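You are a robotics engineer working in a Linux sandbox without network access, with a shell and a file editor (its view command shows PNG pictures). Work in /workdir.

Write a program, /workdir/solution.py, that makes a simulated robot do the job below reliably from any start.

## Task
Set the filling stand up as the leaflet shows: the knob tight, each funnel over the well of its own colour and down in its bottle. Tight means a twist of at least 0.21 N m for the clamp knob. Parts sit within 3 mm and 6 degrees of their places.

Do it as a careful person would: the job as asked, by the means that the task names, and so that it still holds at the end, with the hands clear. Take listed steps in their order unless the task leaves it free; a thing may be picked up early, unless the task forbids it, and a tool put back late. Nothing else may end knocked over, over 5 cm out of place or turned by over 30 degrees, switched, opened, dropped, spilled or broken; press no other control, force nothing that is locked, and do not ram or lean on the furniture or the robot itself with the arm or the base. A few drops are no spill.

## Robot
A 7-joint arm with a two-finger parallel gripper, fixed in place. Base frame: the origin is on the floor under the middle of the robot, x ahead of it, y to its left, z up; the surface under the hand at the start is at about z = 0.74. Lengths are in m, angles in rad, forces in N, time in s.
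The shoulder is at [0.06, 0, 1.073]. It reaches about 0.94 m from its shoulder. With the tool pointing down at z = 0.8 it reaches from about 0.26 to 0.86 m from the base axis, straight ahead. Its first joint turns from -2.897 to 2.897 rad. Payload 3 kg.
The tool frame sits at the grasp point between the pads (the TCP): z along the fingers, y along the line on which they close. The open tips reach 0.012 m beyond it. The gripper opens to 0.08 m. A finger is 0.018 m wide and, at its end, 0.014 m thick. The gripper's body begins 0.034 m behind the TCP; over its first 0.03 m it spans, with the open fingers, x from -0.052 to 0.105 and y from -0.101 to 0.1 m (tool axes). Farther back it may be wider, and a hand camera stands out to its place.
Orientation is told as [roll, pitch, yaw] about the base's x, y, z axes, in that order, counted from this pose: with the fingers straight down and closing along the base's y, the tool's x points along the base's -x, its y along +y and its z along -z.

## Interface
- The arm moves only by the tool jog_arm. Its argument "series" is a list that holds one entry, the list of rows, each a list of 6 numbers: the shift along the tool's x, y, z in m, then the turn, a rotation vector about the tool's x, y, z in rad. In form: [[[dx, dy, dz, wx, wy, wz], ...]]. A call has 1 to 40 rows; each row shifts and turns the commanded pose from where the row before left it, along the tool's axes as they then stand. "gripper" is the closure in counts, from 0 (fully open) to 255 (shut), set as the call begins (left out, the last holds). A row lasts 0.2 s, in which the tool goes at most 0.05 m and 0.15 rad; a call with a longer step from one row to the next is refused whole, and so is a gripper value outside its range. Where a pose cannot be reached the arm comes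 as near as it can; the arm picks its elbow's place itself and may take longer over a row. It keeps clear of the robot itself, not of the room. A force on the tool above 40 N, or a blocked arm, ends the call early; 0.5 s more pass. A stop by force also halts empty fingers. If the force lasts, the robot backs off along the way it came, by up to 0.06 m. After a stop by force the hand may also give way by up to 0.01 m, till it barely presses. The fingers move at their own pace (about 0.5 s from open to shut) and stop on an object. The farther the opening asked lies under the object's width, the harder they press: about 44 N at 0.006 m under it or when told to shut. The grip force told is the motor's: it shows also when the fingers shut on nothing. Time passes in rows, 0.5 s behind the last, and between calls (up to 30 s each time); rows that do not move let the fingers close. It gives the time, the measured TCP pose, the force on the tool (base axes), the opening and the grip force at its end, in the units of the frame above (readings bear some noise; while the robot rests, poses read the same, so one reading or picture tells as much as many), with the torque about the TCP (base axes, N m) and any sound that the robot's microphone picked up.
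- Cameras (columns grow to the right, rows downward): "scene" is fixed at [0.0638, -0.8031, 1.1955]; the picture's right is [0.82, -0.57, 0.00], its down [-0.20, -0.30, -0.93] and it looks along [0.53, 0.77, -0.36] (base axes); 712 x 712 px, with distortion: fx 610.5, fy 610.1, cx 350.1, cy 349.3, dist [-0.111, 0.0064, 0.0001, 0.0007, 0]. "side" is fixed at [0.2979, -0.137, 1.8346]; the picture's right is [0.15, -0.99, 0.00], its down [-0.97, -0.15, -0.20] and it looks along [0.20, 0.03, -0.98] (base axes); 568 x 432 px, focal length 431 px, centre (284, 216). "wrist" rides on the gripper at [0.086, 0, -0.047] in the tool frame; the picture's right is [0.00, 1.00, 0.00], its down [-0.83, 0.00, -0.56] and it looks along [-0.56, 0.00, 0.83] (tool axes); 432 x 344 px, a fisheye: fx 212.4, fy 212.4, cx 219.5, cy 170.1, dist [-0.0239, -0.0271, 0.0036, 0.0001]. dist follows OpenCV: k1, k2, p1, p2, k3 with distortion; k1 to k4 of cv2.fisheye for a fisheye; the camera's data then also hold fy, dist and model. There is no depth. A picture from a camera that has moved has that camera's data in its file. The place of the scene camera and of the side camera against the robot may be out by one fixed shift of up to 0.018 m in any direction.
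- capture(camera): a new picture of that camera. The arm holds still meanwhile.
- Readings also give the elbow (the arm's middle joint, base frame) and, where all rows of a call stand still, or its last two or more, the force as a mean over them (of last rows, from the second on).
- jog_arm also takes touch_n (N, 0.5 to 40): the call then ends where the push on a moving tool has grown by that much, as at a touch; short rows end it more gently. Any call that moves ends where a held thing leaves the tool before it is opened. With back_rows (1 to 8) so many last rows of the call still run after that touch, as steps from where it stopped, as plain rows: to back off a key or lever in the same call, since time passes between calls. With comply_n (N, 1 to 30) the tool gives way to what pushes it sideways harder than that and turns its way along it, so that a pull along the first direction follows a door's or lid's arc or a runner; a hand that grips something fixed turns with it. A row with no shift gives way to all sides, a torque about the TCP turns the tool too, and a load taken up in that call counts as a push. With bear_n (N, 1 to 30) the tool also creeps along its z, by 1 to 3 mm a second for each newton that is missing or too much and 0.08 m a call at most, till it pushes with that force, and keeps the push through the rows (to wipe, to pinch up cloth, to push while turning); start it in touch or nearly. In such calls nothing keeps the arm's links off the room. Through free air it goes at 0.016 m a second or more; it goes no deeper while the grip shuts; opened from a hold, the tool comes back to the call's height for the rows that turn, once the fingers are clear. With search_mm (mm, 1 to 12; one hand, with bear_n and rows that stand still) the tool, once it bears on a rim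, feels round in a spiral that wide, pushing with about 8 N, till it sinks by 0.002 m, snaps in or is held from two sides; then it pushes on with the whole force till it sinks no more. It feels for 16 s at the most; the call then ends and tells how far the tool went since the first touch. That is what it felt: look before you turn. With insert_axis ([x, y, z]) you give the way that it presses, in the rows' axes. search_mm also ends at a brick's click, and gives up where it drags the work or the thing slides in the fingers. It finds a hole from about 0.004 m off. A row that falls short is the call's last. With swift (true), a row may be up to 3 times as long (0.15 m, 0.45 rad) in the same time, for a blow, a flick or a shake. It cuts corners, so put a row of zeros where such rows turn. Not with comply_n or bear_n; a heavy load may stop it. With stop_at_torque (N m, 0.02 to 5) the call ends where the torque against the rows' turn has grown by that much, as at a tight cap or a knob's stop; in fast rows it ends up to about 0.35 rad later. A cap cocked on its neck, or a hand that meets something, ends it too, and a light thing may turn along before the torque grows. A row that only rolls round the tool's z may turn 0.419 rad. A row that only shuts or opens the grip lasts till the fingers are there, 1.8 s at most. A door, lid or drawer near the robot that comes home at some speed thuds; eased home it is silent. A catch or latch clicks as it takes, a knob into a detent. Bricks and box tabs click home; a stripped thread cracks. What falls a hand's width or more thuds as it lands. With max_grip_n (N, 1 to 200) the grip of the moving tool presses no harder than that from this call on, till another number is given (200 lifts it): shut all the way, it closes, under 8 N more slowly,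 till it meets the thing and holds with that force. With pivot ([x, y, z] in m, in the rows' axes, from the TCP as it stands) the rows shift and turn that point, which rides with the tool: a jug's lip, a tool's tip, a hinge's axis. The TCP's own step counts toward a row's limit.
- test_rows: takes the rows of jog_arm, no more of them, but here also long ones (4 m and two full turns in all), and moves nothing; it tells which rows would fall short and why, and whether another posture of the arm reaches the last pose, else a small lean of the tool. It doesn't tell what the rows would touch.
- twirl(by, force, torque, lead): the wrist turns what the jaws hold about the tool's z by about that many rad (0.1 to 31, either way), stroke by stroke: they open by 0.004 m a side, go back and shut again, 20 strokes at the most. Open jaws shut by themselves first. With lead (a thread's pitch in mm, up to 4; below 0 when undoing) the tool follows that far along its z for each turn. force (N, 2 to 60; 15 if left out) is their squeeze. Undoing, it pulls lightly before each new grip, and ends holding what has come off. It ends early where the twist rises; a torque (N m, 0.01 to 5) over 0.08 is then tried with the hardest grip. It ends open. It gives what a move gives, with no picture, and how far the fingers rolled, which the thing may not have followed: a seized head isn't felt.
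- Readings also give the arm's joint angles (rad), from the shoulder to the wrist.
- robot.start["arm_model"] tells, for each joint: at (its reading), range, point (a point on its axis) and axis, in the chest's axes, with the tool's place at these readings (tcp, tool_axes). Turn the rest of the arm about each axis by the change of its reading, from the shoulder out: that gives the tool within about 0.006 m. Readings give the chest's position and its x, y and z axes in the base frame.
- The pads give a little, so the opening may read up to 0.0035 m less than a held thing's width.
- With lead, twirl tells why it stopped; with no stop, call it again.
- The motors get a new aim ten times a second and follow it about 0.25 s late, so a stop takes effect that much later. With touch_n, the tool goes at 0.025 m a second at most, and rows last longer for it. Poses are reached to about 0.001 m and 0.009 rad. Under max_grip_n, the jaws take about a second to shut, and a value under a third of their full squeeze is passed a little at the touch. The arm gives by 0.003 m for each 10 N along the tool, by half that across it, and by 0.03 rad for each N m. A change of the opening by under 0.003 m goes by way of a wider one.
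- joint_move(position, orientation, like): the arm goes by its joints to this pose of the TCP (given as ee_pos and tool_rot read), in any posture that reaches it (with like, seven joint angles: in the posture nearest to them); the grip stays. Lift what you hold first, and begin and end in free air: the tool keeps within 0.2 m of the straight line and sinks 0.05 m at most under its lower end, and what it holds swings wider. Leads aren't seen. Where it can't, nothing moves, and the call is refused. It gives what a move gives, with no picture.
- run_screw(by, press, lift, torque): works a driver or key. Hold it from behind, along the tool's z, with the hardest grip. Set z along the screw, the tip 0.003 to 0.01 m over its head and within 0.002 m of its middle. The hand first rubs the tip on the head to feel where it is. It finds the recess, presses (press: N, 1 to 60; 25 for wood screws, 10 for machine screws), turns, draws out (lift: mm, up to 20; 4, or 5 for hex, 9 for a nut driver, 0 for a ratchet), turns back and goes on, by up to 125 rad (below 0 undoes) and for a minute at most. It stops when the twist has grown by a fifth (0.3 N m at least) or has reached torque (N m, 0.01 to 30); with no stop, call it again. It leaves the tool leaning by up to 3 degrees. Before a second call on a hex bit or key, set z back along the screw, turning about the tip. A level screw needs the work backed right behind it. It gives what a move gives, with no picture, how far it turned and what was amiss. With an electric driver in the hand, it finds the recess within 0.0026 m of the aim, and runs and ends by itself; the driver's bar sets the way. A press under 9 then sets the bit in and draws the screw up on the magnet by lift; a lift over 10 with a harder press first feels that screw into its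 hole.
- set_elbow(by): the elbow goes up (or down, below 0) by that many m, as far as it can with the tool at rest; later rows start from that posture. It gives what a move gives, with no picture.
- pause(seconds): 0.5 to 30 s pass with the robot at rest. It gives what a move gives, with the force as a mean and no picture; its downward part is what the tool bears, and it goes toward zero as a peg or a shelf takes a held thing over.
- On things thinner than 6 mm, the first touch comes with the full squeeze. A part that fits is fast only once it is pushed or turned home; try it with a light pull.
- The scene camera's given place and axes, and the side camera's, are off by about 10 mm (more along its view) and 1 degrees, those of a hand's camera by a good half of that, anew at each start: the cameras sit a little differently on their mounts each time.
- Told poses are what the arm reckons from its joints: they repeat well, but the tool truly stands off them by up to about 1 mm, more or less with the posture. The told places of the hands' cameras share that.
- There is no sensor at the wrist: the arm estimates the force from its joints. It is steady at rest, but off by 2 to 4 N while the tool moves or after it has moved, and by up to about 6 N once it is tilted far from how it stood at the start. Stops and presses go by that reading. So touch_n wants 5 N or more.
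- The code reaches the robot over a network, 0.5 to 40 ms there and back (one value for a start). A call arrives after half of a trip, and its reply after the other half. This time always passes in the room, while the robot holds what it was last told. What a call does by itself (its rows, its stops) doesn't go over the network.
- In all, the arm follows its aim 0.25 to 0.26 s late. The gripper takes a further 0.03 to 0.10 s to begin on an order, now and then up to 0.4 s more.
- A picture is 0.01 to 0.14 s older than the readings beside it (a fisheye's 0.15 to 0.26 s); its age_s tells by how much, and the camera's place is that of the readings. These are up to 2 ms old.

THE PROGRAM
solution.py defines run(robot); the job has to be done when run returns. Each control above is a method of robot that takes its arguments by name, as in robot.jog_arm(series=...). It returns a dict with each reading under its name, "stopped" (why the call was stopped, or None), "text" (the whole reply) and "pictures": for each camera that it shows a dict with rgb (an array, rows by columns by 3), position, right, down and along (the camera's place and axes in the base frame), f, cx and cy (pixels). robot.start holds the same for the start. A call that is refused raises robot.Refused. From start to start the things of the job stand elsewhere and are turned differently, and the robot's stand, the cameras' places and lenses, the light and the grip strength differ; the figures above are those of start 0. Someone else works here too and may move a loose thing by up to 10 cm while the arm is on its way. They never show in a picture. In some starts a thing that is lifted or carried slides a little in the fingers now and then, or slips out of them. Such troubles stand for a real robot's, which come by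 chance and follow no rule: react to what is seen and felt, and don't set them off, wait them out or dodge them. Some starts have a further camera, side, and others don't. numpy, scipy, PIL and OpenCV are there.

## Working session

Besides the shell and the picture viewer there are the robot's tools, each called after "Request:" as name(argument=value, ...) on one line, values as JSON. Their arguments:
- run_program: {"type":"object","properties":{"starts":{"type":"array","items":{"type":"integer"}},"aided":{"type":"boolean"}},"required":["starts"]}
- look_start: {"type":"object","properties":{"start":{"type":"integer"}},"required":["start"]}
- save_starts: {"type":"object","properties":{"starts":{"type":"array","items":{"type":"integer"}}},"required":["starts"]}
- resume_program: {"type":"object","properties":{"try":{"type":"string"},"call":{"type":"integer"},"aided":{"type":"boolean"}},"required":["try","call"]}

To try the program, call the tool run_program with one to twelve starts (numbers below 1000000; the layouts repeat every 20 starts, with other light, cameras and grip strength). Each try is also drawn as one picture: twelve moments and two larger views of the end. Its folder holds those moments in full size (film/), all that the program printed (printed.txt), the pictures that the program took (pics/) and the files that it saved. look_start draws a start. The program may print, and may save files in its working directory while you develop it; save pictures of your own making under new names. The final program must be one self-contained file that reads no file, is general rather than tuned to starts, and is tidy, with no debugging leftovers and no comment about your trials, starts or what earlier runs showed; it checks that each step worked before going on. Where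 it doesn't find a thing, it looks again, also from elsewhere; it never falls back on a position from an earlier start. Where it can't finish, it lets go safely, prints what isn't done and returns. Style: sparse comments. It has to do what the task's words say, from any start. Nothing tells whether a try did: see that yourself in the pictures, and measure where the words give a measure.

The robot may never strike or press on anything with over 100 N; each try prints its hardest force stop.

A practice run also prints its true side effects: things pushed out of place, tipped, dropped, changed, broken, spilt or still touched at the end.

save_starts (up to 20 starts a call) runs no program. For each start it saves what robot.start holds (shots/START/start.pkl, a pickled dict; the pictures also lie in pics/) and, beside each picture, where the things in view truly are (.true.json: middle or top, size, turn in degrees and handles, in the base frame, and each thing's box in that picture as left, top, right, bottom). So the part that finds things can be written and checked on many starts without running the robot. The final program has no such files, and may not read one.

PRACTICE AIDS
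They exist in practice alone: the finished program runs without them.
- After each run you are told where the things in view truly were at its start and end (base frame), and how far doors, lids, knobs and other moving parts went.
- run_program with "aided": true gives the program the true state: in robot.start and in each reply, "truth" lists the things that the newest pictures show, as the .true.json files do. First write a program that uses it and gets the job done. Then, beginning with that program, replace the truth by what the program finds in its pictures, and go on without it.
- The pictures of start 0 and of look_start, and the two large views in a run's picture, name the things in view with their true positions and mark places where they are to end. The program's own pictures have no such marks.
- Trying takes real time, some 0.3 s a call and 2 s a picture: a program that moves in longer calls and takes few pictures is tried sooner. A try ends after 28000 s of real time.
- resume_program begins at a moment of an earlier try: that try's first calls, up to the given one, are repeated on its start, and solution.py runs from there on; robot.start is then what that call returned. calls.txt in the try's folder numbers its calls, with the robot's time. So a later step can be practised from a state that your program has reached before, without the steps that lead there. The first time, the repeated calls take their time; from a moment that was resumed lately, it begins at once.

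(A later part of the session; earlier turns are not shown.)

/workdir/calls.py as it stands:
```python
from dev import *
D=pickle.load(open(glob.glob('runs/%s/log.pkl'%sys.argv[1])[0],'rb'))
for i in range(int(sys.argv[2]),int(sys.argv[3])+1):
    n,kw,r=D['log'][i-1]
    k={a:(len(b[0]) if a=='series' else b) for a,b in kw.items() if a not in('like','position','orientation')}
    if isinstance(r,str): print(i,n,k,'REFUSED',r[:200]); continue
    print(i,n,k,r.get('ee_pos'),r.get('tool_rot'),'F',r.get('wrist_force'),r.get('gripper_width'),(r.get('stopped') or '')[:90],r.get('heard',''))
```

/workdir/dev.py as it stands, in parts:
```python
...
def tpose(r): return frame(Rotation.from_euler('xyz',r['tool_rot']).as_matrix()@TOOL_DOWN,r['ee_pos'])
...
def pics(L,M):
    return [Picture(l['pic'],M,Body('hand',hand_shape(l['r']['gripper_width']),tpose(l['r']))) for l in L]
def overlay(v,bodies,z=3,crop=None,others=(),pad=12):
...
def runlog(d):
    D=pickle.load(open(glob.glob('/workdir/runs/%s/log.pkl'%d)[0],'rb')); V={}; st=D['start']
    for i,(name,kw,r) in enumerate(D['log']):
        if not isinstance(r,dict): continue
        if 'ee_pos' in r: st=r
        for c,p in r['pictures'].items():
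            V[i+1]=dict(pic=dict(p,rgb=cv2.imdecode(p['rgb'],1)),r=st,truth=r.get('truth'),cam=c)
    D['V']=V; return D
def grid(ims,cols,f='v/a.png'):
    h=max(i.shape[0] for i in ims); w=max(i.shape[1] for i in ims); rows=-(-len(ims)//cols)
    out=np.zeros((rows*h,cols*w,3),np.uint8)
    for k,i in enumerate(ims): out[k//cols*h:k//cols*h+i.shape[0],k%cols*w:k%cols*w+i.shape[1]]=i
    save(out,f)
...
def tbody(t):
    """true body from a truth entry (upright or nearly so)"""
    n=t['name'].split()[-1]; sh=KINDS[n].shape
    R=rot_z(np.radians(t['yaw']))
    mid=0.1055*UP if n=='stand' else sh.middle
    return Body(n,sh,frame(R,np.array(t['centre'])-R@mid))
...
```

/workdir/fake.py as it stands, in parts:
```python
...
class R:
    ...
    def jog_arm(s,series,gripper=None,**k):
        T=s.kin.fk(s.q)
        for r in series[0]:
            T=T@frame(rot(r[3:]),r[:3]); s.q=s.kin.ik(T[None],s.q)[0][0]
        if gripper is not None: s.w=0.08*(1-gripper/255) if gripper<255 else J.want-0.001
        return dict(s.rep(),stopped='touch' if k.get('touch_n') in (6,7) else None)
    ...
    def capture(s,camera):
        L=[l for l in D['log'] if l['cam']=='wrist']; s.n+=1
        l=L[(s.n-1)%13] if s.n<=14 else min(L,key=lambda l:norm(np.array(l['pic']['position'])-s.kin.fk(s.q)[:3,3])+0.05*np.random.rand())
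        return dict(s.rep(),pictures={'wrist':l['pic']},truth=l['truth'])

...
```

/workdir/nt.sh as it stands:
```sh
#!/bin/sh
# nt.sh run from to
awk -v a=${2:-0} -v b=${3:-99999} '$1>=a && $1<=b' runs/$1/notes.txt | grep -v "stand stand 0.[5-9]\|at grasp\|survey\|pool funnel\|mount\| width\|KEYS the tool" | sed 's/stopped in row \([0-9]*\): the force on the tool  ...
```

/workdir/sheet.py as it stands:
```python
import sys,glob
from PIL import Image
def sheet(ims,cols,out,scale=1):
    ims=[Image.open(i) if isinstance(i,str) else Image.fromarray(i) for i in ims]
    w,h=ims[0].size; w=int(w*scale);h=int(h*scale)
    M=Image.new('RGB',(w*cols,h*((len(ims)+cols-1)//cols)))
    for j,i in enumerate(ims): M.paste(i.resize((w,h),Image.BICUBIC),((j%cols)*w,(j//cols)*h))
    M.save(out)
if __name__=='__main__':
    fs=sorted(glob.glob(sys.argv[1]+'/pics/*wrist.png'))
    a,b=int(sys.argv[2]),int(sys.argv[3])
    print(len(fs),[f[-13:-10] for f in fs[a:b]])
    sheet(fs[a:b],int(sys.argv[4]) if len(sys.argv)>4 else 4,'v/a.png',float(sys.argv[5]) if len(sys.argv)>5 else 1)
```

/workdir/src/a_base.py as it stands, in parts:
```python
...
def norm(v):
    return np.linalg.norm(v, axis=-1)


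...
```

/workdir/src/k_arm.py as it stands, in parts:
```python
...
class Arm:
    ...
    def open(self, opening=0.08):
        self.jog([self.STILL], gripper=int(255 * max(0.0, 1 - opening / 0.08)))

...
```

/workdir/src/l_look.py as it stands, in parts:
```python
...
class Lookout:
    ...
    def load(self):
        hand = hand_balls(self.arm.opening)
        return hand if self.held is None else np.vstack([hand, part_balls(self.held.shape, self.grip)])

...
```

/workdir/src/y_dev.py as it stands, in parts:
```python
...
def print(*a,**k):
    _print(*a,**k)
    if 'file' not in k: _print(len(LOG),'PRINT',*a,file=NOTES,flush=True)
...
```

View /workdir/runs/016_start5/film.png

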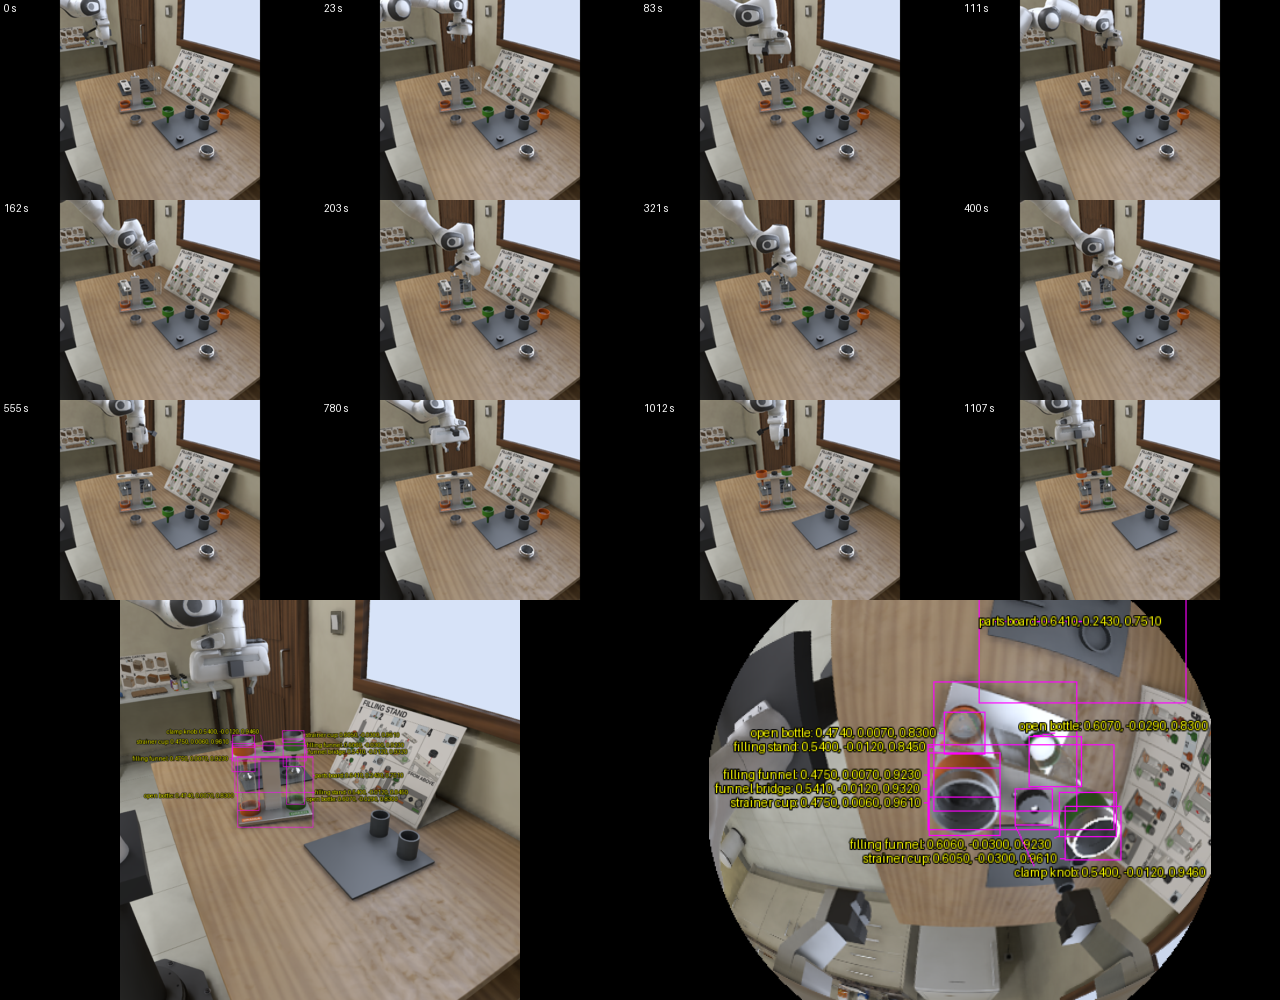

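```bash
cd /workdir; for s in 6 0 9; do echo == $s; ./nt.sh 016_start$s | grep "twirl\|wind\|sits knob" | head -30 | awk '{printf "%s | ", $0} END{print ""}' | sed 's/the twist at the wrist rose to the torque asked for/ROSE/g'; done; ./nt.sh 016_start9 | grep "twirl\|wind\|sits knob" | tail -22 | awk '{printf "%s | ", $0} END{print ""}'| sed 's/the twist at the wrist rose to the torque asked for/ROSE/g'; echo; ./nt.sh 016_start0 | grep -v "approach\|twirl\|wind" | head -80
```

```text
== 6
265 sits knob [-0.08 -0.01 -1.21] 2.561e-06 | 271 twirl None 18.85 0.9547 1.698 | 272 twirl None 15.71 0.9521 1.702 | 273 twirl ROSE 3.211 0.9516 -0.99 | 279 wind -3.156e-16 0.41 -1.337 | 284 wind 0.06667 0.1 -1.178 | 289 wind 0.06667 -0.06 -1.025 | 294 wind 0.3333 0.05 -0.876 | 299 wind 0.3333 -0.09 -0.726 | 304 wind 0.3 0.65 -0.578 | 309 wind 0.6 0.19 -0.424 | 
== 0
253 sits knob [-0.14 -0.58 -0.47] 4.518e-06 | 258 twirl None 19.55 0.956 2.066 | 259 twirl None 15.71 0.9524 2.08 | 260 twirl ROSE 2.601 0.9524 1.101 | 266 wind -5.702e-15 0.17 -1.293 | 271 wind 0.03327 0.38 -1.155 | 276 wind 0.06658 0.22 -1.014 | 281 wind 0.2667 0.43 -0.857 | 286 wind 0.5667 0.65 -0.707 | 
== 9
250 sits knob [-0.05 -0.13 -1.04] 3.078e-06 | 256 twirl None 19.37 0.9552 2.07 | 257 twirl None 15.71 0.9536 2.075 | 258 twirl ROSE 3.211 0.9531 -0.391 | 264 wind 0.3 0.15 -1.227 | 269 wind 0.3 0.18 -1.084 | 274 wind 0.3 0.22 -0.942 | 279 wind 0.2667 0.29 -0.798 | 284 wind 0.2667 0 -0.653 | 289 wind 0 -0.2 -0.513 | 294 wind 0 -0.01 -0.365 | 299 wind 0.3 0.16 -0.225 | 322 sits knob [-0.18 0.07 -8.8] 3.195e-06 | 328 twirl ROSE 0.384 0.9507 -0.977 | 334 wind 0.06667 0.02 -1.229 | 339 wind 0 -0.02 -1.08 | 344 wind -0.1333 0.18 -0.951 | 349 wind 0.1667 0.31 -0.794 | 354 wind 0.06667 0.27 -0.653 | 359 wind 0 -0.05 -0.504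 | 364 wind 0.06667 -0.13 -0.361 | 369 wind 0.2667 0.3 -0.223 | 390 sits knob [0.04 -0.06 -8.93] 3.195e-06 | 395 twirl ROSE 1.902 0.9509 0.546 | 401 wind 0.06667 -0.1 -1.223 | 406 wind 0.1333 -0.17 -1.075 | 411 wind 0.2667 0.37 -0.935 | 416 wind 0.3 0.29 -0.789 | 421 wind 0 0.08 -0.653 | 426 wind 0 0.24 -0.508 | 
842 wind 0.06667 -0.04 -0.372 | 847 wind -0.3 -0.07 -0.232 | 870 sits knob [-0.02 0.06 -8.81] 3.818e-06 | 876 twirl ROSE 0.663 0.9511 -1.583 | 882 wind 0 -0.01 -1.223 | 887 wind 0 -0.1 -1.075 | 892 wind -0.2 -0.19 -0.935 | 897 wind 0.3667 0.36 -0.789 | 902 wind 0.3 0.37 -0.648 | 907 wind 0 0.12 -0.504 | 912 wind 0 0.17 -0.36 | 917 wind -0.3 -0.27 -0.22 | 938 sits knob [0.12 0.0 -9.06] 4.095e-06 | 943 twirl ROSE 0.681 0.9509 -1.595 | 949 wind 0.06667 0.17 -1.25 | 954 wind 0 -0.04 -1.103 | 959 wind 0.1 -0.22 -0.949 | 964 wind 0.3667 0.22 -0.817 | 969 wind 0.3333 0.38 -0.665 | 974 wind 0.3 0.19 -0.524 | 979 wind 0 0.1 -0.38 | 984 wind 0 -0.27 -0.236 | 

68 confirm bottle 0.31 [0.4 0.5 0.9] t0.0/0; (1.5mm 0.6deg)
68 plan 0.001635 0.063 0 [0.0 0.0 141.5]
81 held bottle 0.00 [0.4 0.4 1.7] t0.2/0; 0.3255 bottle 0.37 [0.2 1.1 1.7] t0.8/0; [-0.94 0.76 0.04] (1.1mm 0.7deg)
86 held bottle 0.00 [0.3 0.0 1.0] t0.1/0; 0.4027 bottle 0.45 [-0.7 1.2 2.7] t0.4/0; [2.07 0.22 -1.65] (1.9mm 0.5deg)
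89 held bottle 0.00 [0.5 -0.1 1.2] t0.3/0; 0.35 bottle 0.38 [-0.6 1.0 2.4] t1.3/0; [2.63 0.12 -1.19] (1.2mm 1.0deg)
90 over bottle 0.31 [-0.5 -0.1 -2.1] t0.2/0; [-0.45 -0.05 22.72]
91 down 0.002315 [0.8 0.3 0.5] touch 12
103 confirm bottle 0.28 [1.7 -0.1 1.6] t0.0/0; (2.5mm 0.0deg)
103 sits bottle [0.25 0.83 2.38] 2.7e-06
113 confirm bottle 0.37 [1.4 -0.0 1.0] t0.0/0; (0.7mm 0.6deg)
113 plan 0.1107 0.063 0 [0.0 0.0 141.5]
126 held bottle 0.00 [0.5 0.0 1.4] t0.3/0; 0.4089 bottle 0.45 [-0.8 -0.1 -2.8] t1.4/0; [2.74 -0.18 4.16] (4.2mm 1.3deg)
131 held bottle 0.00 [0.8 -0.5 1.3] t0.1/0; 0.3756 bottle 0.39 [-0.2 0.3 1.4] t0.3/0; [1.74 -0.04 -0.14] (0.7mm 0.4deg)
134 held bottle 0.00 [0.8 -0.7 1.8] t0.1/0; 0.2294 bottle 0.28 [-0.5 0.7 -0.3] t1.7/0; [3.9 0.21 2.11] (2.1mm 1.8deg)
135 over bottle 0.37 [1.9 -0.9 -0.6] t0.5/0; [0.51 0.01 23.41]
136 down 0.002514 [0.8 0.4 -0.6] touch 13
148 confirm bottle 0.25 [0.5 -0.1 3.1] t0.0/0; (4.4mm 0.0deg)
148 sits bottle [1.8 0.11 3.66] 3.415e-06
159 confirm bridge 0.85 [1.2 0.7 0.4] t0.0/0 y-0.3; (0.4mm 0.0deg)
159 plan 0.03452 0.069 0 [0.0 0.0 5.0]
173 held bridge 0.00 [0.7 -0.4 1.1] t0.3/0 y-0.3; 0.8019 bridge 0.81 [0.2 -0.2 1.0] t0.4/0 y-0.3; [-0.42 0.29 0.16] (0.5mm 0.0deg)
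177 held bridge 0.00 [0.4 -0.2 0.1] t0.2/0 y0.1; 0.6982 bridge 0.69 [0.2 0.4 0.1] t0.2/0 y0.1; [-0.59 0.07 -0.01] (0.6mm 0.0deg)
180 held bridge 0.00 [0.3 -0.4 0.8] t0.3/0 y-0.3; 0.7207 bridge 0.72 [0.3 -0.1 0.7] t0.3/0 y-0.3; [-0.25 -0.07 0.14] (0.3mm 0.0deg)
181 over bridge 0.85 [0.8 -1.3 -2.4] t0.3/0 y0.2; [0.51 -0.46 29.19]
182 down 0.0003887 [1.3 0.2 -0.9] touch 17
195 confirm bridge 0.74 [0.4 -0.3 0.5] t0.0/0 y-0.3; (0.5mm 0.1deg)
195 sits bridge [0.55 -0.09 0.1] 4.353e-06
211 confirm knob 0.64 [1.6 -0.3 0.5] t0.0/0; (0.7mm 1.0deg)
211 plan 2.348 0.0515 19.2 [-6.17 0.24 17.56]
227 held knob 0.00 [1.4 0.5 1.4] t0.3/1; 0.5837 knob 0.61 [2.0 -0.0 1.8] t1.0/1; [0.48 0.53 -0.05] (1.0mm 1.2deg)
233 held knob 0.00 [0.9 -0.8 0.8] t0.1/1; 0.6768 knob 0.68 [1.0 -1.3 1.3] t0.7/1; [0.49 -0.14 -0.2] (0.7mm 0.6deg)
236 held knob 0.00 [0.3 -0.6 0.6] t0.1/1; 0.6449 knob 0.65 [0.3 -1.4 1.4] t1.0/1; [0.85 -0.12 -0.41] (1.2mm 1.0deg)
237 over knob 0.64 [0.6 -0.7 -2.2] t0.1/1; [0.19 -0.2 11.63]
238 down 0.00443 [0.5 -0.3 -0.4] touch 7
239 search 2.951e-05 stopped in row 3: it sank and bears again or is held from two sides; 
253 confirm knob 0.74 [0.9 0.2 0.4] t0.0/0; (1.0mm 0.0deg)
253 sits knob [-0.14 -0.58 -0.47] 4.518e-06
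298 confirm knob 0.63 [1.3 -0.5 0.1] t0.0/0; (0.4mm 0.0deg)
309 stand stand 0.45 [1.7 -0.1 0.8] t0.0/0 y-0.2; (0.3mm 0.1deg)
309 confirm funnel 0.80 [0.6 -0.4 0.6] t0.0/0; (1.2mm 0.2deg)
309 plan 1.612e-08 0.096 0 [0.0 0.0 65.5]
322 held funnel 0.00 [1.4 -1.0 0.6] t0.3/0; 0.7189 funnel 0.75 [4.3 -3.5 -1.5] t2.4/0; [-4.79 0.45 2.02] (3.1mm 2.1deg)
326 held funnel 0.00 [1.1 -0.6 0.5] t0.0/0; 0.6617 funnel 0.72 [3.7 -3.9 -1.8] t1.9/0; [-4.96 0.15 2.26] (3.6mm 1.9deg)
329 held funnel 0.00 [0.5 -0.2 0.7] t0.0/0; 0.6717 funnel 0.72 [3.4 -3.5 -1.7] t2.1/0; [-5.24 0.35 2.36] (3.7mm 2.1deg)
330 over funnel 0.80 [1.7 -0.9 -3.6] t0.0/0; [0.51 -0.0 55.26]
331 down -0.002843 [0.4 -0.6 -0.2] touch 33
343 confirm funnel 0.78 [1.0 0.3 0.5] t0.0/0; (3.6mm 0.0deg)
343 sits funnel [-0.01 0.15 -3.29] 4.518e-06
352 PRINT Trying again: joint_move was refused: it found no way there; nothing moved
365 confirm funnel 0.79 [1.1 -0.0 0.7] t0.0/0; (1.5mm 0.1deg)
365 plan 0.3518 0.096 15 [0.0 0.0 65.5]
380 held funnel 0.00 [1.1 0.1 1.0] t0.4/0; 0.5222 funnel 0.60 [3.1 -3.6 -0.6] t2.2/0; [-3.42 0.03 0.72] (6.1mm 2.4deg)
385 held funnel 0.00 [0.3 0.6 0.7] t0.2/0; 0.513 funnel 0.61 [2.7 -3.1 -0.5] t2.7/0; [-3.34 0.19 0.36] (6.5mm 2.8deg)
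388 held funnel 0.00 [0.5 0.4 1.1] t0.4/0; 0.4869 funnel 0.59 [2.7 -3.4 0.0] t3.2/0; [-3.25 0.06 0.29] (6.6mm 3.0deg)
389 over funnel 0.79 [0.6 1.5 -2.5] t0.1/0; [0.36 0.46 55.65]
390 down 0.01745 [1.2 -0.5 2.2] touch 23
391 search 0.01545 None
392 search 0.01545 None
395 held funnel 0.00 [2.4 -4.0 -0.7] t0.2/3; 0.6131 funnel 0.61 [2.4 -4.0 -1.0] t0.2/3; [-0.09 0.05 0.28] (0.3mm 0.0deg)
396 over funnel 0.79 [2.3 -3.9 0.4] t0.2/3; [-0.77 0.15 56.61]
397 down 0.01811 [0.8 -0.1 1.9] touch 22
398 search 0.01581 None
399 search 0.01541 None
402 held funnel 0.00 [3.0 -3.5 -0.3] t0.2/3; 0.5943 funnel 0.60 [3.2 -3.7 -0.6] t0.2/3; [-0.35 0.07 0.23] (0.5mm 0.1deg)
403 over funnel 0.79 [4.3 -3.0 -0.1] t0.2/3; [0.07 0.22 56.16]
404 down 0.01856 [2.3 -0.3 0.3] touch 22
405 search 0.01566 None
406 search 0.01546 None
406 PRINT Trying again: the funnel doesn't go in
407 PRINT Trying again: the funnel can't be placed as it is held
407 PRINT Trying again: the funnel can't be placed as it is held
407 PRINT Trying again: the funnel can't be placed as it is held
407 PRINT Trying again: the funnel can't be placed as it is held
407 PRINT Trying again: the funnel can't be placed as it is held
407 PRINT Trying again: the funnel can't be placed as it is held
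407 PRINT Trying again: the funnel can't be placed as it is held
407 PRINT Trying again: the funnel can't be placed as it is held
407 PRINT Trying again: the funnel can't be placed as it is held
407 PRINT Trying again: the funnel can't be placed as it is held
407 PRINT Stopped because the funnel isn't in place. Not done: funnel cup
```

```bash
cd /workdir; python3 calls.py 016_start9 252 266 | cut -c1-210; python3 - <<'E'
import pickle
for s in (5,6,0,9):
    D=pickle.load(open(f'/workdir/runs/016_start{s}/log.pkl','rb'))
    print(s,[ (r['finger_force'],r['gripper_width']) for n,kw,r in D['log'] if kw.get('max_grip_n')==200][:9])
D=pickle.load(open(f'/workdir/runs/016_start9/log.pkl','rb'))
print(D['log'][257][2]['text'][:900])
E
cat > solution.py <<'E'
import numpy as np
def run(robot):
    def knob():
        r=robot.capture(camera='wrist'); T=r['truth']
        return [(t['yaw'],t['centre'][2]) for t in T if 'knob' in t['name']],[t['yaw'] for t in T if 'stand' in t['name']]
    def show(tag,r,pic=True):
        print(tag,'yaw',r['tool_rot'][2],'q7',r['joint angles'][6],'tz',r['torque'][2],'w',r['gripper_width'],'f',r['finger_force'],(r['stopped'] or '')[:40],knob() if pic else '')
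    Z=[0]*6
    r=robot.jog_arm(series=[[Z]],gripper=100); show('start',r)
    r=robot.jog_arm(series=[[[0,0,0,0,0,-0.3]]*3+[Z]]); show('back',r,False)
    for k in range(2):
        r=robot.jog_arm(series=[[Z]],gripper=255,max_grip_n=200); show('shut',r)
        for i in range(12):
            r=robot.jog_arm(series=[[[0,0,0,0,0,0.05]]*2+[Z]*2]); show(' turn',r,i%2==1)
        r=robot.jog_arm(series=[[Z]*2],gripper=100); show('open',r)
        r=robot.jog_arm(series=[[[0,0,0,0,0,-0.3]]*3+[Z]]); show('back',r,False)
E
```

```text
252 joint_move {} [0.6567, 0.2267, 1.0086] [0.0, 0.004, 1.747] F [-1.1, -0.2, -0.9] 0.0532  
253 jog_arm {'series': 1, 'gripper': 95} [0.6567, 0.2267, 1.0087] [0.0, 0.004, 1.747] F [-0.8, -0.4, -0.8] 0.05  
254 jog_arm {'series': 11, 'touch_n': 9} [0.6567, 0.2274, 0.9595] [0.0, 0.004, 1.747] F [-0.7, 0.0, 0.3] 0.05  
255 jog_arm {'series': 1} [0.6576, 0.2264, 0.9585] [0.0, -0.009, 1.747] F [-0.2, 0.0, -1.0] 0.05  
256 twirl {'by': 31, 'force': 15, 'torque': 0.3, 'lead': 1.0} [0.6568, 0.2268, 0.9552] [-0.002, 0.009, -1.938] F [-0.2, -0.8, 0.3] 0.0479  
257 twirl {'by': 31, 'force': 15, 'torque': 0.3, 'lead': 1.0} [0.6568, 0.2268, 0.9536] [0.002, 0.021, -1.944] F [-0.8, -0.3, -0.7] 0.0473  
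258 twirl {'by': 31, 'force': 15, 'torque': 0.3, 'lead': 1.0} [0.6567, 0.2266, 0.9531] [0.0, -0.017, 0.707] F [0.3, -0.7, 0.3] 0.0469 the twist at the wrist rose to the torque asked for 
259 jog_arm {'series': 13} [0.6562, 0.2266, 0.9503] [-0.005, -0.002, 1.744] F [-0.4, -0.3, 0.4] 0.0469  
260 jog_arm {'series': 1, 'gripper': 255, 'max_grip_n': 200} [0.6566, 0.2268, 0.9503] [-0.002, 0.0, 1.74] F [-2.2, -0.3, 0.6] 0.0297  
261 jog_arm {'series': 3} [0.6566, 0.2271, 0.9503] [-0.002, 0.0, 1.611] F [1.1, -1.0, 0.1] 0.029  
262 pause {'seconds': 0.5} [0.6566, 0.2271, 0.9503] [0.0, 0.0, 1.604] F [-0.7, -2.3, 0.3] 0.029  
263 jog_arm {'series': 1, 'gripper': 111} [0.6566, 0.2271, 0.9503] [-0.002, 0.0, 1.595] F [-0.8, -1.2, -0.1] 0.0451  
264 pause {'seconds': 0.5} [0.6566, 0.2271, 0.9502] [-0.002, 0.0, 1.595] F [-0.7, -1.3, -0.1] 0.0451  
265 jog_arm {'series': 1, 'gripper': 255, 'max_grip_n': 200} [0.6566, 0.2271, 0.9503] [-0.002, -0.001, 1.595] F [4.2, 0.4, 0.1] 0.029  
266 jog_arm {'series': 3} [0.6566, 0.2271, 0.9502] [0.0, 0.0, 1.461] F [-0.6, -1.5, 0.4] 0.029  
5 [(42.2, 0.0309), (42.1, 0.0309), (42.0, 0.0309), (41.9, 0.0303), (42.2, 0.0292), (42.4, 0.0292)]
6 [(42.3, 0.0311), (42.2, 0.0311), (41.4, 0.0309), (41.5, 0.0299), (41.9, 0.0291), (41.8, 0.0291), (41.4, 0.0291)]
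0 [(44.3, 0.0308), (44.4, 0.0299), (44.2, 0.029), (43.7, 0.029), (43.4, 0.029)]
9 [(28.1, 0.0297), (27.8, 0.029), (28.2, 0.029), (27.9, 0.0301), (28.1, 0.0311), (28.3, 0.0311), (27.3, 0.0311), (28.4, 0.0297), (28.1, 0.0311)]
t: 552.8
ee_pos: [0.6567, 0.2266, 0.9531]
tool_rot: [0.0, -0.017, 0.707]
wrist_force: [0.3, -0.7, 0.3]
mean force: [0.36, -1.08, 0.32]
torque: [0.19, -0.02, 0.07]
gripper_width: 0.0469
finger_force: 0.1
joint angles: [0.48, 0.389, -0.129, 1.861, 0.072, 0.88, -0.391]
elbow: [0.2381, 0.081, 1.3342]
chest position: [0.0001, 0.0, 1.0728]
chest axes: [[1.0, 0.0, 0.0], [0.0, 1.0, 0.0], [0.0, 0.0, 1.0]]
fingers rolled: 3.211
strokes: 4
stopped: the twist at the wrist rose to the torque asked for
```

Request:
resume_program(try="016_start9", call=259, aided=true)

```text
start 9: the program ran to its end; ended at 598 s after 49 calls; force stops 0; side effects: none; picture: runs/017_start9/film.png
truly, at the start (base frame, m): filling stand middle [0.657, 0.227, 0.845], turned -81.0 degrees; funnel bridge middle [0.562, 0.57, 0.765], turned -94.0 degrees; open bottle middle [0.685, 0.361, 0.774], turned -9.0 degrees; filling funnel middle [0.666, -0.072, 0.788], turned 89.0 degrees; strainer cup middle [0.819, -0.166, 0.756], turned 102.0 degrees; open bottle middle [0.509, 0.343, 0.817], turned -131.0 degrees; filling funnel middle [0.825, -0.044, 0.78], turned -142.0 degrees; strainer cup middle [0.593, -0.103, 0.764], turned -88.0 degrees; clamp knob middle [0.522, 0.245, 0.749], turned -146.0 degrees; parts board middle [0.658, -0.02, 0.772], turned -90.0 degrees
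truly, at the end (base frame, m): filling stand middle [0.657, 0.227, 0.845], turned -81.0 degrees; funnel bridge middle [0.657, 0.227, 0.932], turned -81.0 degrees; open bottle middle [0.667, 0.159, 0.83], turned 122.0 degrees; filling funnel middle [0.666, -0.072, 0.788], turned 89.0 degrees; strainer cup middle [0.819, -0.166, 0.756], turned 102.0 degrees; open bottle middle [0.644, 0.295, 0.83], turned -144.0 degrees; filling funnel middle [0.825, -0.044, 0.78], turned -142.0 degrees; strainer cup middle [0.593, -0.103, 0.764], turned -88.0 degrees; clamp knob middle [0.657, 0.227, 0.946], turned 166.0 degrees; leaflet middle [0.904, 0.239, 0.873], turned -91.0 degrees; parts board middle [0.658, -0.02, 0.772], turned -90.0 degrees; parts board middle [0.637, 0.565, 0.751], turned -94.0 degrees
start yaw 1.743 q7 -1.37 tz -0.03 w 0.0486 f 0.0  ([(-175.0, 0.946)], [-81.0])
back yaw 2.648 q7 -2.227 tz 0.06 w 0.0486 f 0.1  
shut yaw 2.644 q7 -2.224 tz 0.14 w 0.0308 f 28.1  ([(-175.0, 0.946)], [-81.0])
 turn yaw 2.545 q7 -2.129 tz -0.05 w 0.0301 f 27.5  
 turn yaw 2.449 q7 -2.033 tz 0.02 w 0.029 f 28.5  ([(-175.0, 0.946)], [-81.0])
 turn yaw 2.355 q7 -1.943 tz 0.21 w 0.029 f 28.9  
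 turn yaw 2.26 q7 -1.852 tz 0.42 w 0.029 f 28.2  ([(175.0, 0.946)], [-81.0])
 turn yaw 2.16 q7 -1.759 tz 0.53 w 0.029 f 28.5  
 turn yaw 2.06 q7 -1.663 tz 0.56 w 0.0301 f 28.0  ([(169.0, 0.946)], [-81.0])
 turn yaw 1.958 q7 -1.567 tz 0.3 w 0.0308 f 27.4  
 turn yaw 1.855 q7 -1.47 tz 0.14 w 0.0311 f 28.3  ([(169.0, 0.946)], [-81.0])
 turn yaw 1.752 q7 -1.382 tz 0.15 w 0.0315 f 27.8  
 turn yaw 1.653 q7 -1.286 tz 0.13 w 0.0311 f 28.0  ([(168.0, 0.946)], [-81.0])
 turn yaw 1.548 q7 -1.19 tz -0.13 w 0.0304 f 27.7  
 turn yaw 1.445 q7 -1.089 tz -0.11 w 0.0297 f 28.0  ([(168.0, 0.946)], [-81.0])
open yaw 1.445 q7 -1.089 tz -0.07 w 0.0486 f 0.0  ([(168.0, 0.946)], [-81.0])
back yaw 2.353 q7 -1.946 tz -0.01 w 0.0486 f 0.0  
shut yaw 2.351 q7 -1.944 tz -0.04 w 0.0308 f 28.3  ([(168.0, 0.946)], [-81.0])
 turn yaw 2.246 q7 -1.845 tz -0.08 w 0.0297 f 27.7  
 turn yaw 2.155 q7 -1.758 tz 0.1 w 0.029 f 28.0  ([(168.0, 0.946)], [-81.0])
 turn yaw 2.065 q7 -1.67 tz 0.45 w 0.0297 f 28.0  
 turn yaw 1.96 q7 -1.571 tz 0.32 w 0.0304 f 27.9  ([(167.0, 0.946)], [-81.0])
 turn yaw 1.854 q7 -1.471 tz 0.25 w 0.0311 f 28.1  
 turn yaw 1.754 q7 -1.374 tz 0.35 w 0.0311 f 27.5  ([(167.0, 0.946)], [-81.0])
 turn yaw 1.653 q7 -1.278 tz 0.26 w 0.0311 f 28.6  
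 turn yaw 1.548 q7 -1.178 tz 0.27 w 0.0308 f 28.1  ([(167.0, 0.946)], [-81.0])
 turn yaw 1.449 q7 -1.084 tz -0.04 w 0.0301 f 27.8  
 turn yaw 1.353 q7 -0.991 tz 0.12 w 0.029 f 28.3  ([(167.0, 0.946)], [-81.0])
 turn yaw 1.262 q7 -0.904 tz 0.66 w 0.0297 f 28.2  
 turn yaw 1.159 q7 -0.806 tz 0.23 w 0.0304 f 28.0  ([(166.0, 0.946)], [-81.0])
open yaw 1.15 q7 -0.798 tz 0.04 w 0.0486 f 0.0  ([(166.0, 0.946)], [-81.0])
back yaw 2.049 q7 -1.66 tz 0.11 w 0.0486 f 0.1
```

```bash
cd /workdir; export OMP_NUM_THREADS=1 OPENBLAS_NUM_THREADS=1; ./nt.sh 016_start6 195 260 | head -16; ./nt.sh 016_start6 310 | grep -v "approach\|over" | cut -c1-140| head -50; python3 calls.py 016_start0 349 353 | cut -c1-250; python3 - <<'E'
import pickle
D=pickle.load(open(f'/workdir/runs/016_start0/log.pkl','rb'))
print(D['log'][351][1], [l[2].get('joint angles') for l in D['log'][348:351]])
E
```

```text
200 confirm bridge 0.73 [-0.9 -0.3 -0.5] t0.0/0 y-0.5; (1.0mm 0.1deg)
200 sits bridge [0.56 -0.79 -0.71] 3.195e-06
211 confirm knob 0.65 [-0.5 0.2 -0.7] t0.0/0; (0.8mm 0.8deg)
211 plan 0.0401 0.0515 1.198 [0.25 -0.04 17.66]
215 approach knob 0.63 [-0.5 0.4 -0.6] t0.0/0; 0.5617 0.9901 (0.2mm 0.0deg)
218 approach knob 0.46 [-0.8 0.6 -0.2] t0.0/0; 0.01005 0.9901 (0.6mm 0.0deg)
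218 PRINT Trying again: the knob seems to have moved
229 confirm knob 0.74 [-0.3 0.0 -0.4] t0.0/0; (63.3mm 0.0deg)
229 plan 0.1528 0.0515 1.198 [0.25 -0.04 17.66]
233 approach knob 0.73 [-0.4 0.1 -0.4] t0.0/0; 0.634 0.9901 (0.1mm 0.0deg)
236 approach knob 0.76 [-0.4 0.1 -0.6] t0.0/0; 0.6737 0.9901 (0.1mm 0.0deg)
242 held knob 0.00 [-0.1 0.1 -0.7] t0.3/1; 0.7597 knob 0.76 [-2.0 0.8 0.8] t0.5/1; [1.94 0.38 -1.4] (2.5mm 0.3deg)
246 held knob 0.00 [-0.1 0.1 -1.4] t0.1/0; 0.7201 knob 0.73 [-2.2 0.2 0.4] t0.1/0; [2.12 0.29 -1.72] (2.8mm 0.0deg)
249 held knob 0.00 [0.0 -0.4 -1.2] t0.2/0; 0.7297 knob 0.74 [-1.6 -0.0 -0.1] t0.1/0; [1.57 0.56 -1.08] (2.0mm 0.1deg)
250 over knob 0.74 [-0.0 -0.3 -4.1] t0.5/0; [0.17 0.16 11.95]
251 down -0.001345 [0.0 0.6 0.1] touch 10
320 confirm knob 0.64 [-0.3 0.4 -0.7] t0.0/0; (0.9mm 0.1deg)
334 confirm funnel 0.81 [0.0 0.1 -0.4] t0.0/0; (2.0mm 0.2deg)
334 plan 0.2119 0.096 15 [0.0 0.0 65.5]
348 held funnel 0.00 [0.4 -0.3 -0.9] t0.1/0; 0.718 funnel 0.77 [2.7 -0.1 -1.2] t1.3/0; [-2.63 0.46 1.08] (1.5mm 1.3deg)
353 held funnel 0.00 [0.3 -0.1 -0.2] t0.1/0; 0.6144 funnel 0.67 [1.3 1.8 -0.4] t0.6/0; [-2.36 0.3 0.93] (1.8mm 0.7deg)
356 held funnel 0.00 [-0.3 0.5 -0.1] t0.1/0; 0.6196 funnel 0.69 [2.8 5.4 -0.7] t0.6/0; [-5.75 0.27 2.18] (5.4mm 0.7deg)
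358 down -0.0008269 [-1.1 -1.5 1.9] touch 32
369 confirm funnel 0.77 [-0.0 0.2 -0.4] t0.0/0; (4.2mm 0.0deg)
369 sits funnel [-0.04 -0.84 -4.09] 3.415e-06
369 plan 3.048e-08 0.096 1.909e-06 [0.0 0.0 65.5]
382 held funnel 0.00 [-0.1 -0.2 -0.5] t0.1/0; 0.5814 funnel 0.66 [-0.6 -3.8 -1.6] t1.7/0; [-4.36 -0.4 1.09] (2.7mm 1.7deg)
385 held funnel 0.00 [0.2 -0.2 -0.4] t0.1/0; 0.5898 funnel 0.66 [-0.1 -3.6 -1.2] t1.7/0; [-4.18 -0.36 0.71] (2.4mm 1.7deg)
388 held funnel 0.00 [-0.5 0.3 -0.7] t0.1/0; 0.5622 funnel 0.64 [-0.8 -3.7 -2.0] t1.6/0; [-4.77 -0.46 1.27] (3.2mm 1.6deg)
390 down -0.004305 [-0.6 0.7 2.8] touch 33
402 confirm funnel 0.77 [-0.7 0.2 -0.3] t0.0/0; (3.9mm 0.0deg)
402 sits funnel [0.05 -0.52 -4.1] 3.912e-06
402 plan 3.672e-08 0.096 2.415e-06 [0.0 0.0 65.5]
416 held funnel 0.00 [-0.1 0.3 -0.0] t0.3/0; 0.5795 funnel 0.65 [-0.7 -3.5 -1.3] t1.3/0; [-4.53 -0.51 1.3] (3.1mm 1.6deg)
419 held funnel 0.00 [0.1 -0.3 0.2] t0.3/0; 0.5899 funnel 0.66 [-0.2 -3.9 -1.2] t1.3/0; [-4.27 -0.41 1.41] (2.8mm 1.6deg)
422 held funnel 0.00 [-0.1 -0.2 0.3] t0.3/0; 0.5664 funnel 0.64 [-0.4 -4.2 -1.3] t1.7/0; [-4.68 -0.42 1.56] (3.3mm 1.6deg)
424 down -0.003955 [-0.4 -0.4 1.4] touch 33
436 confirm funnel 0.76 [-0.1 0.3 -0.4] t0.0/0; (4.1mm 0.0deg)
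436 sits funnel [-0.35 0.09 -4.07] 4.005e-06
436 plan 4.051e-08 0.096 2.832e-06 [0.0 0.0 65.5]
450 held funnel 0.00 [-0.0 0.2 -0.9] t0.6/1; 0.5805 funnel 0.67 [-0.4 -3.7 -1.8] t1.0/1; [-4.57 -0.28 0.87] (2.9mm 1.5deg)
453 held funnel 0.00 [-0.0 0.2 -0.6] t0.1/0; 0.5864 funnel 0.66 [-0.4 -3.7 -1.4] t1.6/0; [-4.61 -0.43 0.82] (2.9mm 1.6deg)
456 held funnel 0.00 [0.3 -0.2 -1.0] t0.1/0; 0.57 funnel 0.65 [-0.1 -4.4 -1.9] t1.5/0; [-4.85 -0.52 0.84] (3.2mm 1.5deg)
458 down -0.004363 [-0.1 0.3 0.4] touch 33
470 confirm funnel 0.75 [-0.6 0.5 -0.2] t0.0/0; (3.9mm 0.0deg)
470 sits funnel [-0.53 -0.47 -3.95] 3.912e-06
481 confirm funnel 0.75 [-0.1 0.1 -0.4] t0.0/0; (2.1mm 0.2deg)
481 plan 1.264e-08 0.096 0 [0.0 0.0 65.5]
495 held funnel 0.00 [-0.1 0.1 -0.2] t0.5/1; 0.6207 funnel 0.71 [-1.0 3.4 -1.2] t1.9/1; [-4.05 -0.06 0.98] (2.6mm 1.4deg)
499 held funnel 0.00 [0.2 0.1 -1.0] t0.2/0; 0.5264 funnel 0.59 [-0.6 2.7 -1.4] t1.0/0; [-3.22 0.02 0.51] (2.0mm 1.1deg)
502 held funnel 0.00 [-0.3 -0.4 -0.9] t0.3/1; 0.5227 funnel 0.64 [-1.3 3.4 -1.9] t1.2/1; [-4.48 -0.12 1.01] (3.4mm 1.1deg)
504 down 0.003738 [-0.6 0.6 1.1] touch 30
505 search -0.004562 stopped in row 3: it sank and bears again or is held from two sides; 
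517 confirm funnel 0.78 [-0.2 0.3 -0.8] t0.0/0; (5.0mm 0.0deg)
517 sits funnel [1.77 -0.72 -4.34] 4.183e-06
517 plan 3.83e-08 0.096 2.561e-06 [0.0 0.0 65.5]
530 held funnel 0.00 [0.3 -0.1 -0.7] t0.3/0; 0.5971 funnel 0.67 [-0.8 -2.6 -1.0] t1.1/0; [-3.36 -0.4 0.28] (1.8mm 1.4deg)
533 held funnel 0.00 [0.1 -0.8 -0.7] t0.3/0; 0.5897 funnel 0.66 [-1.1 -3.5 -1.4] t1.4/0; [-3.52 -0.28 0.68] (2.3mm 1.1deg)
536 held funnel 0.00 [0.0 -0.2 -0.2] t0.2/0; 0.578 funnel 0.66 [-0.9 -3.2 -0.7] t1.1/0; [-3.63 -0.05 0.44] (2.3mm 1.2deg)
538 down -0.004056 [-1.0 1.1 1.8] touch 33
550 confirm funnel 0.73 [-0.5 -0.2 -0.3] t0.0/0; (3.8mm 0.0deg)
550 sits funnel [0.51 0.24 -3.73] 4.676e-06
562 confirm cup 0.69 [-0.2 0.3 -0.7] t11.5/12; (2.0mm 4.9deg)
562 plan 0.8828 0.064 15.68 [0.51 -0.59 36.03]
576 held cup 0.00 [0.2 0.9 -0.3] t11.8/12; 0.6977 cup 0.69 [0.8 0.6 -0.8] t13.2/12; [-0.13 0.35 0.55] (1.2mm 1.8deg)
582 held cup 0.00 [0.5 0.4 0.2] t0.2/0; 0.6554 cup 0.67 [0.8 0.2 -0.7] t1.6/0; [-0.18 0.02 0.86] (1.2mm 1.6deg)
349 pause {'seconds': 0.5} [0.4396, -0.2583, 0.8891] [-0.354, -0.002, 1.017] F [1.1, 0.1, -0.8] 0.0799  
350 capture {'camera': 'wrist'} None None F None None  
351 joint_move {} [0.425, -0.2331, 1.0366] [-0.361, -0.08, 1.049] F [1.3, 1.8, -1.2] 0.0799  
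352 joint_move {} REFUSED it found no way there; nothing moved
353 joint_move {} [0.4729, -0.2796, 0.898] [0.0, 0.0, 1.017] F [0.4, 1.6, 0.5] 0.0799  
{'position': [0.3408572671804185, -0.19108408007561062, 1.1492242406427824], 'orientation': [-0.35401238467769924, -0.001379577165535384, 1.0167564344602966], 'like': [-0.6795922204006528, -0.9445789972527019, 0.060996202344751796, 2.756415433298426, 0.09482273471151749, 0.9774955108630169, -1.690135845959295]} [[-0.449, 0.045, -0.093, 2.74, 0.293, 0.003, -1.85], None, [-0.536, -0.45, -0.047, 2.747, 0.161, 0.492, -1.744]]
```

```bash
cd /workdir; export OMP_NUM_THREADS=1 OPENBLAS_NUM_THREADS=1; cat >> dev.py <<'E'
def heldcases(runs,name):
    out=[]
    for d in runs:
        D=runlog(d); V=D['V']
        for k in sorted(V):
            r=V[k]['r']; T=tpose(r)
            if r['finger_force']>5:
                ts=[t for t in V[k]['truth'] if name in t['name'] and norm(T[:3,3]-t['centre'])<(0.09 if name=='bottle' else 0.035)]
                if ts: out.append((d,k,ts[0],V[k],D['mount']))
    return out
E
cat > t36.py <<'E'
from dev import *
runs=['016_start5','016_start6','016_start0']
ims=[]
for name,n in (('funnel',4),('cup',2),('knob',2)):
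    C=[c for c in heldcases(runs,name) if c[2]['tilt']<1]
    for c in C[::max(1,len(C)//n)][:n]:
        v=pics([c[3]],c[4])[0]; b=tbody(c[2])
        ims.append(overlay(v,[b],z=3,crop=470))
grid(ims,4)
E
python3 t36.py
```

```text
(no output)
```

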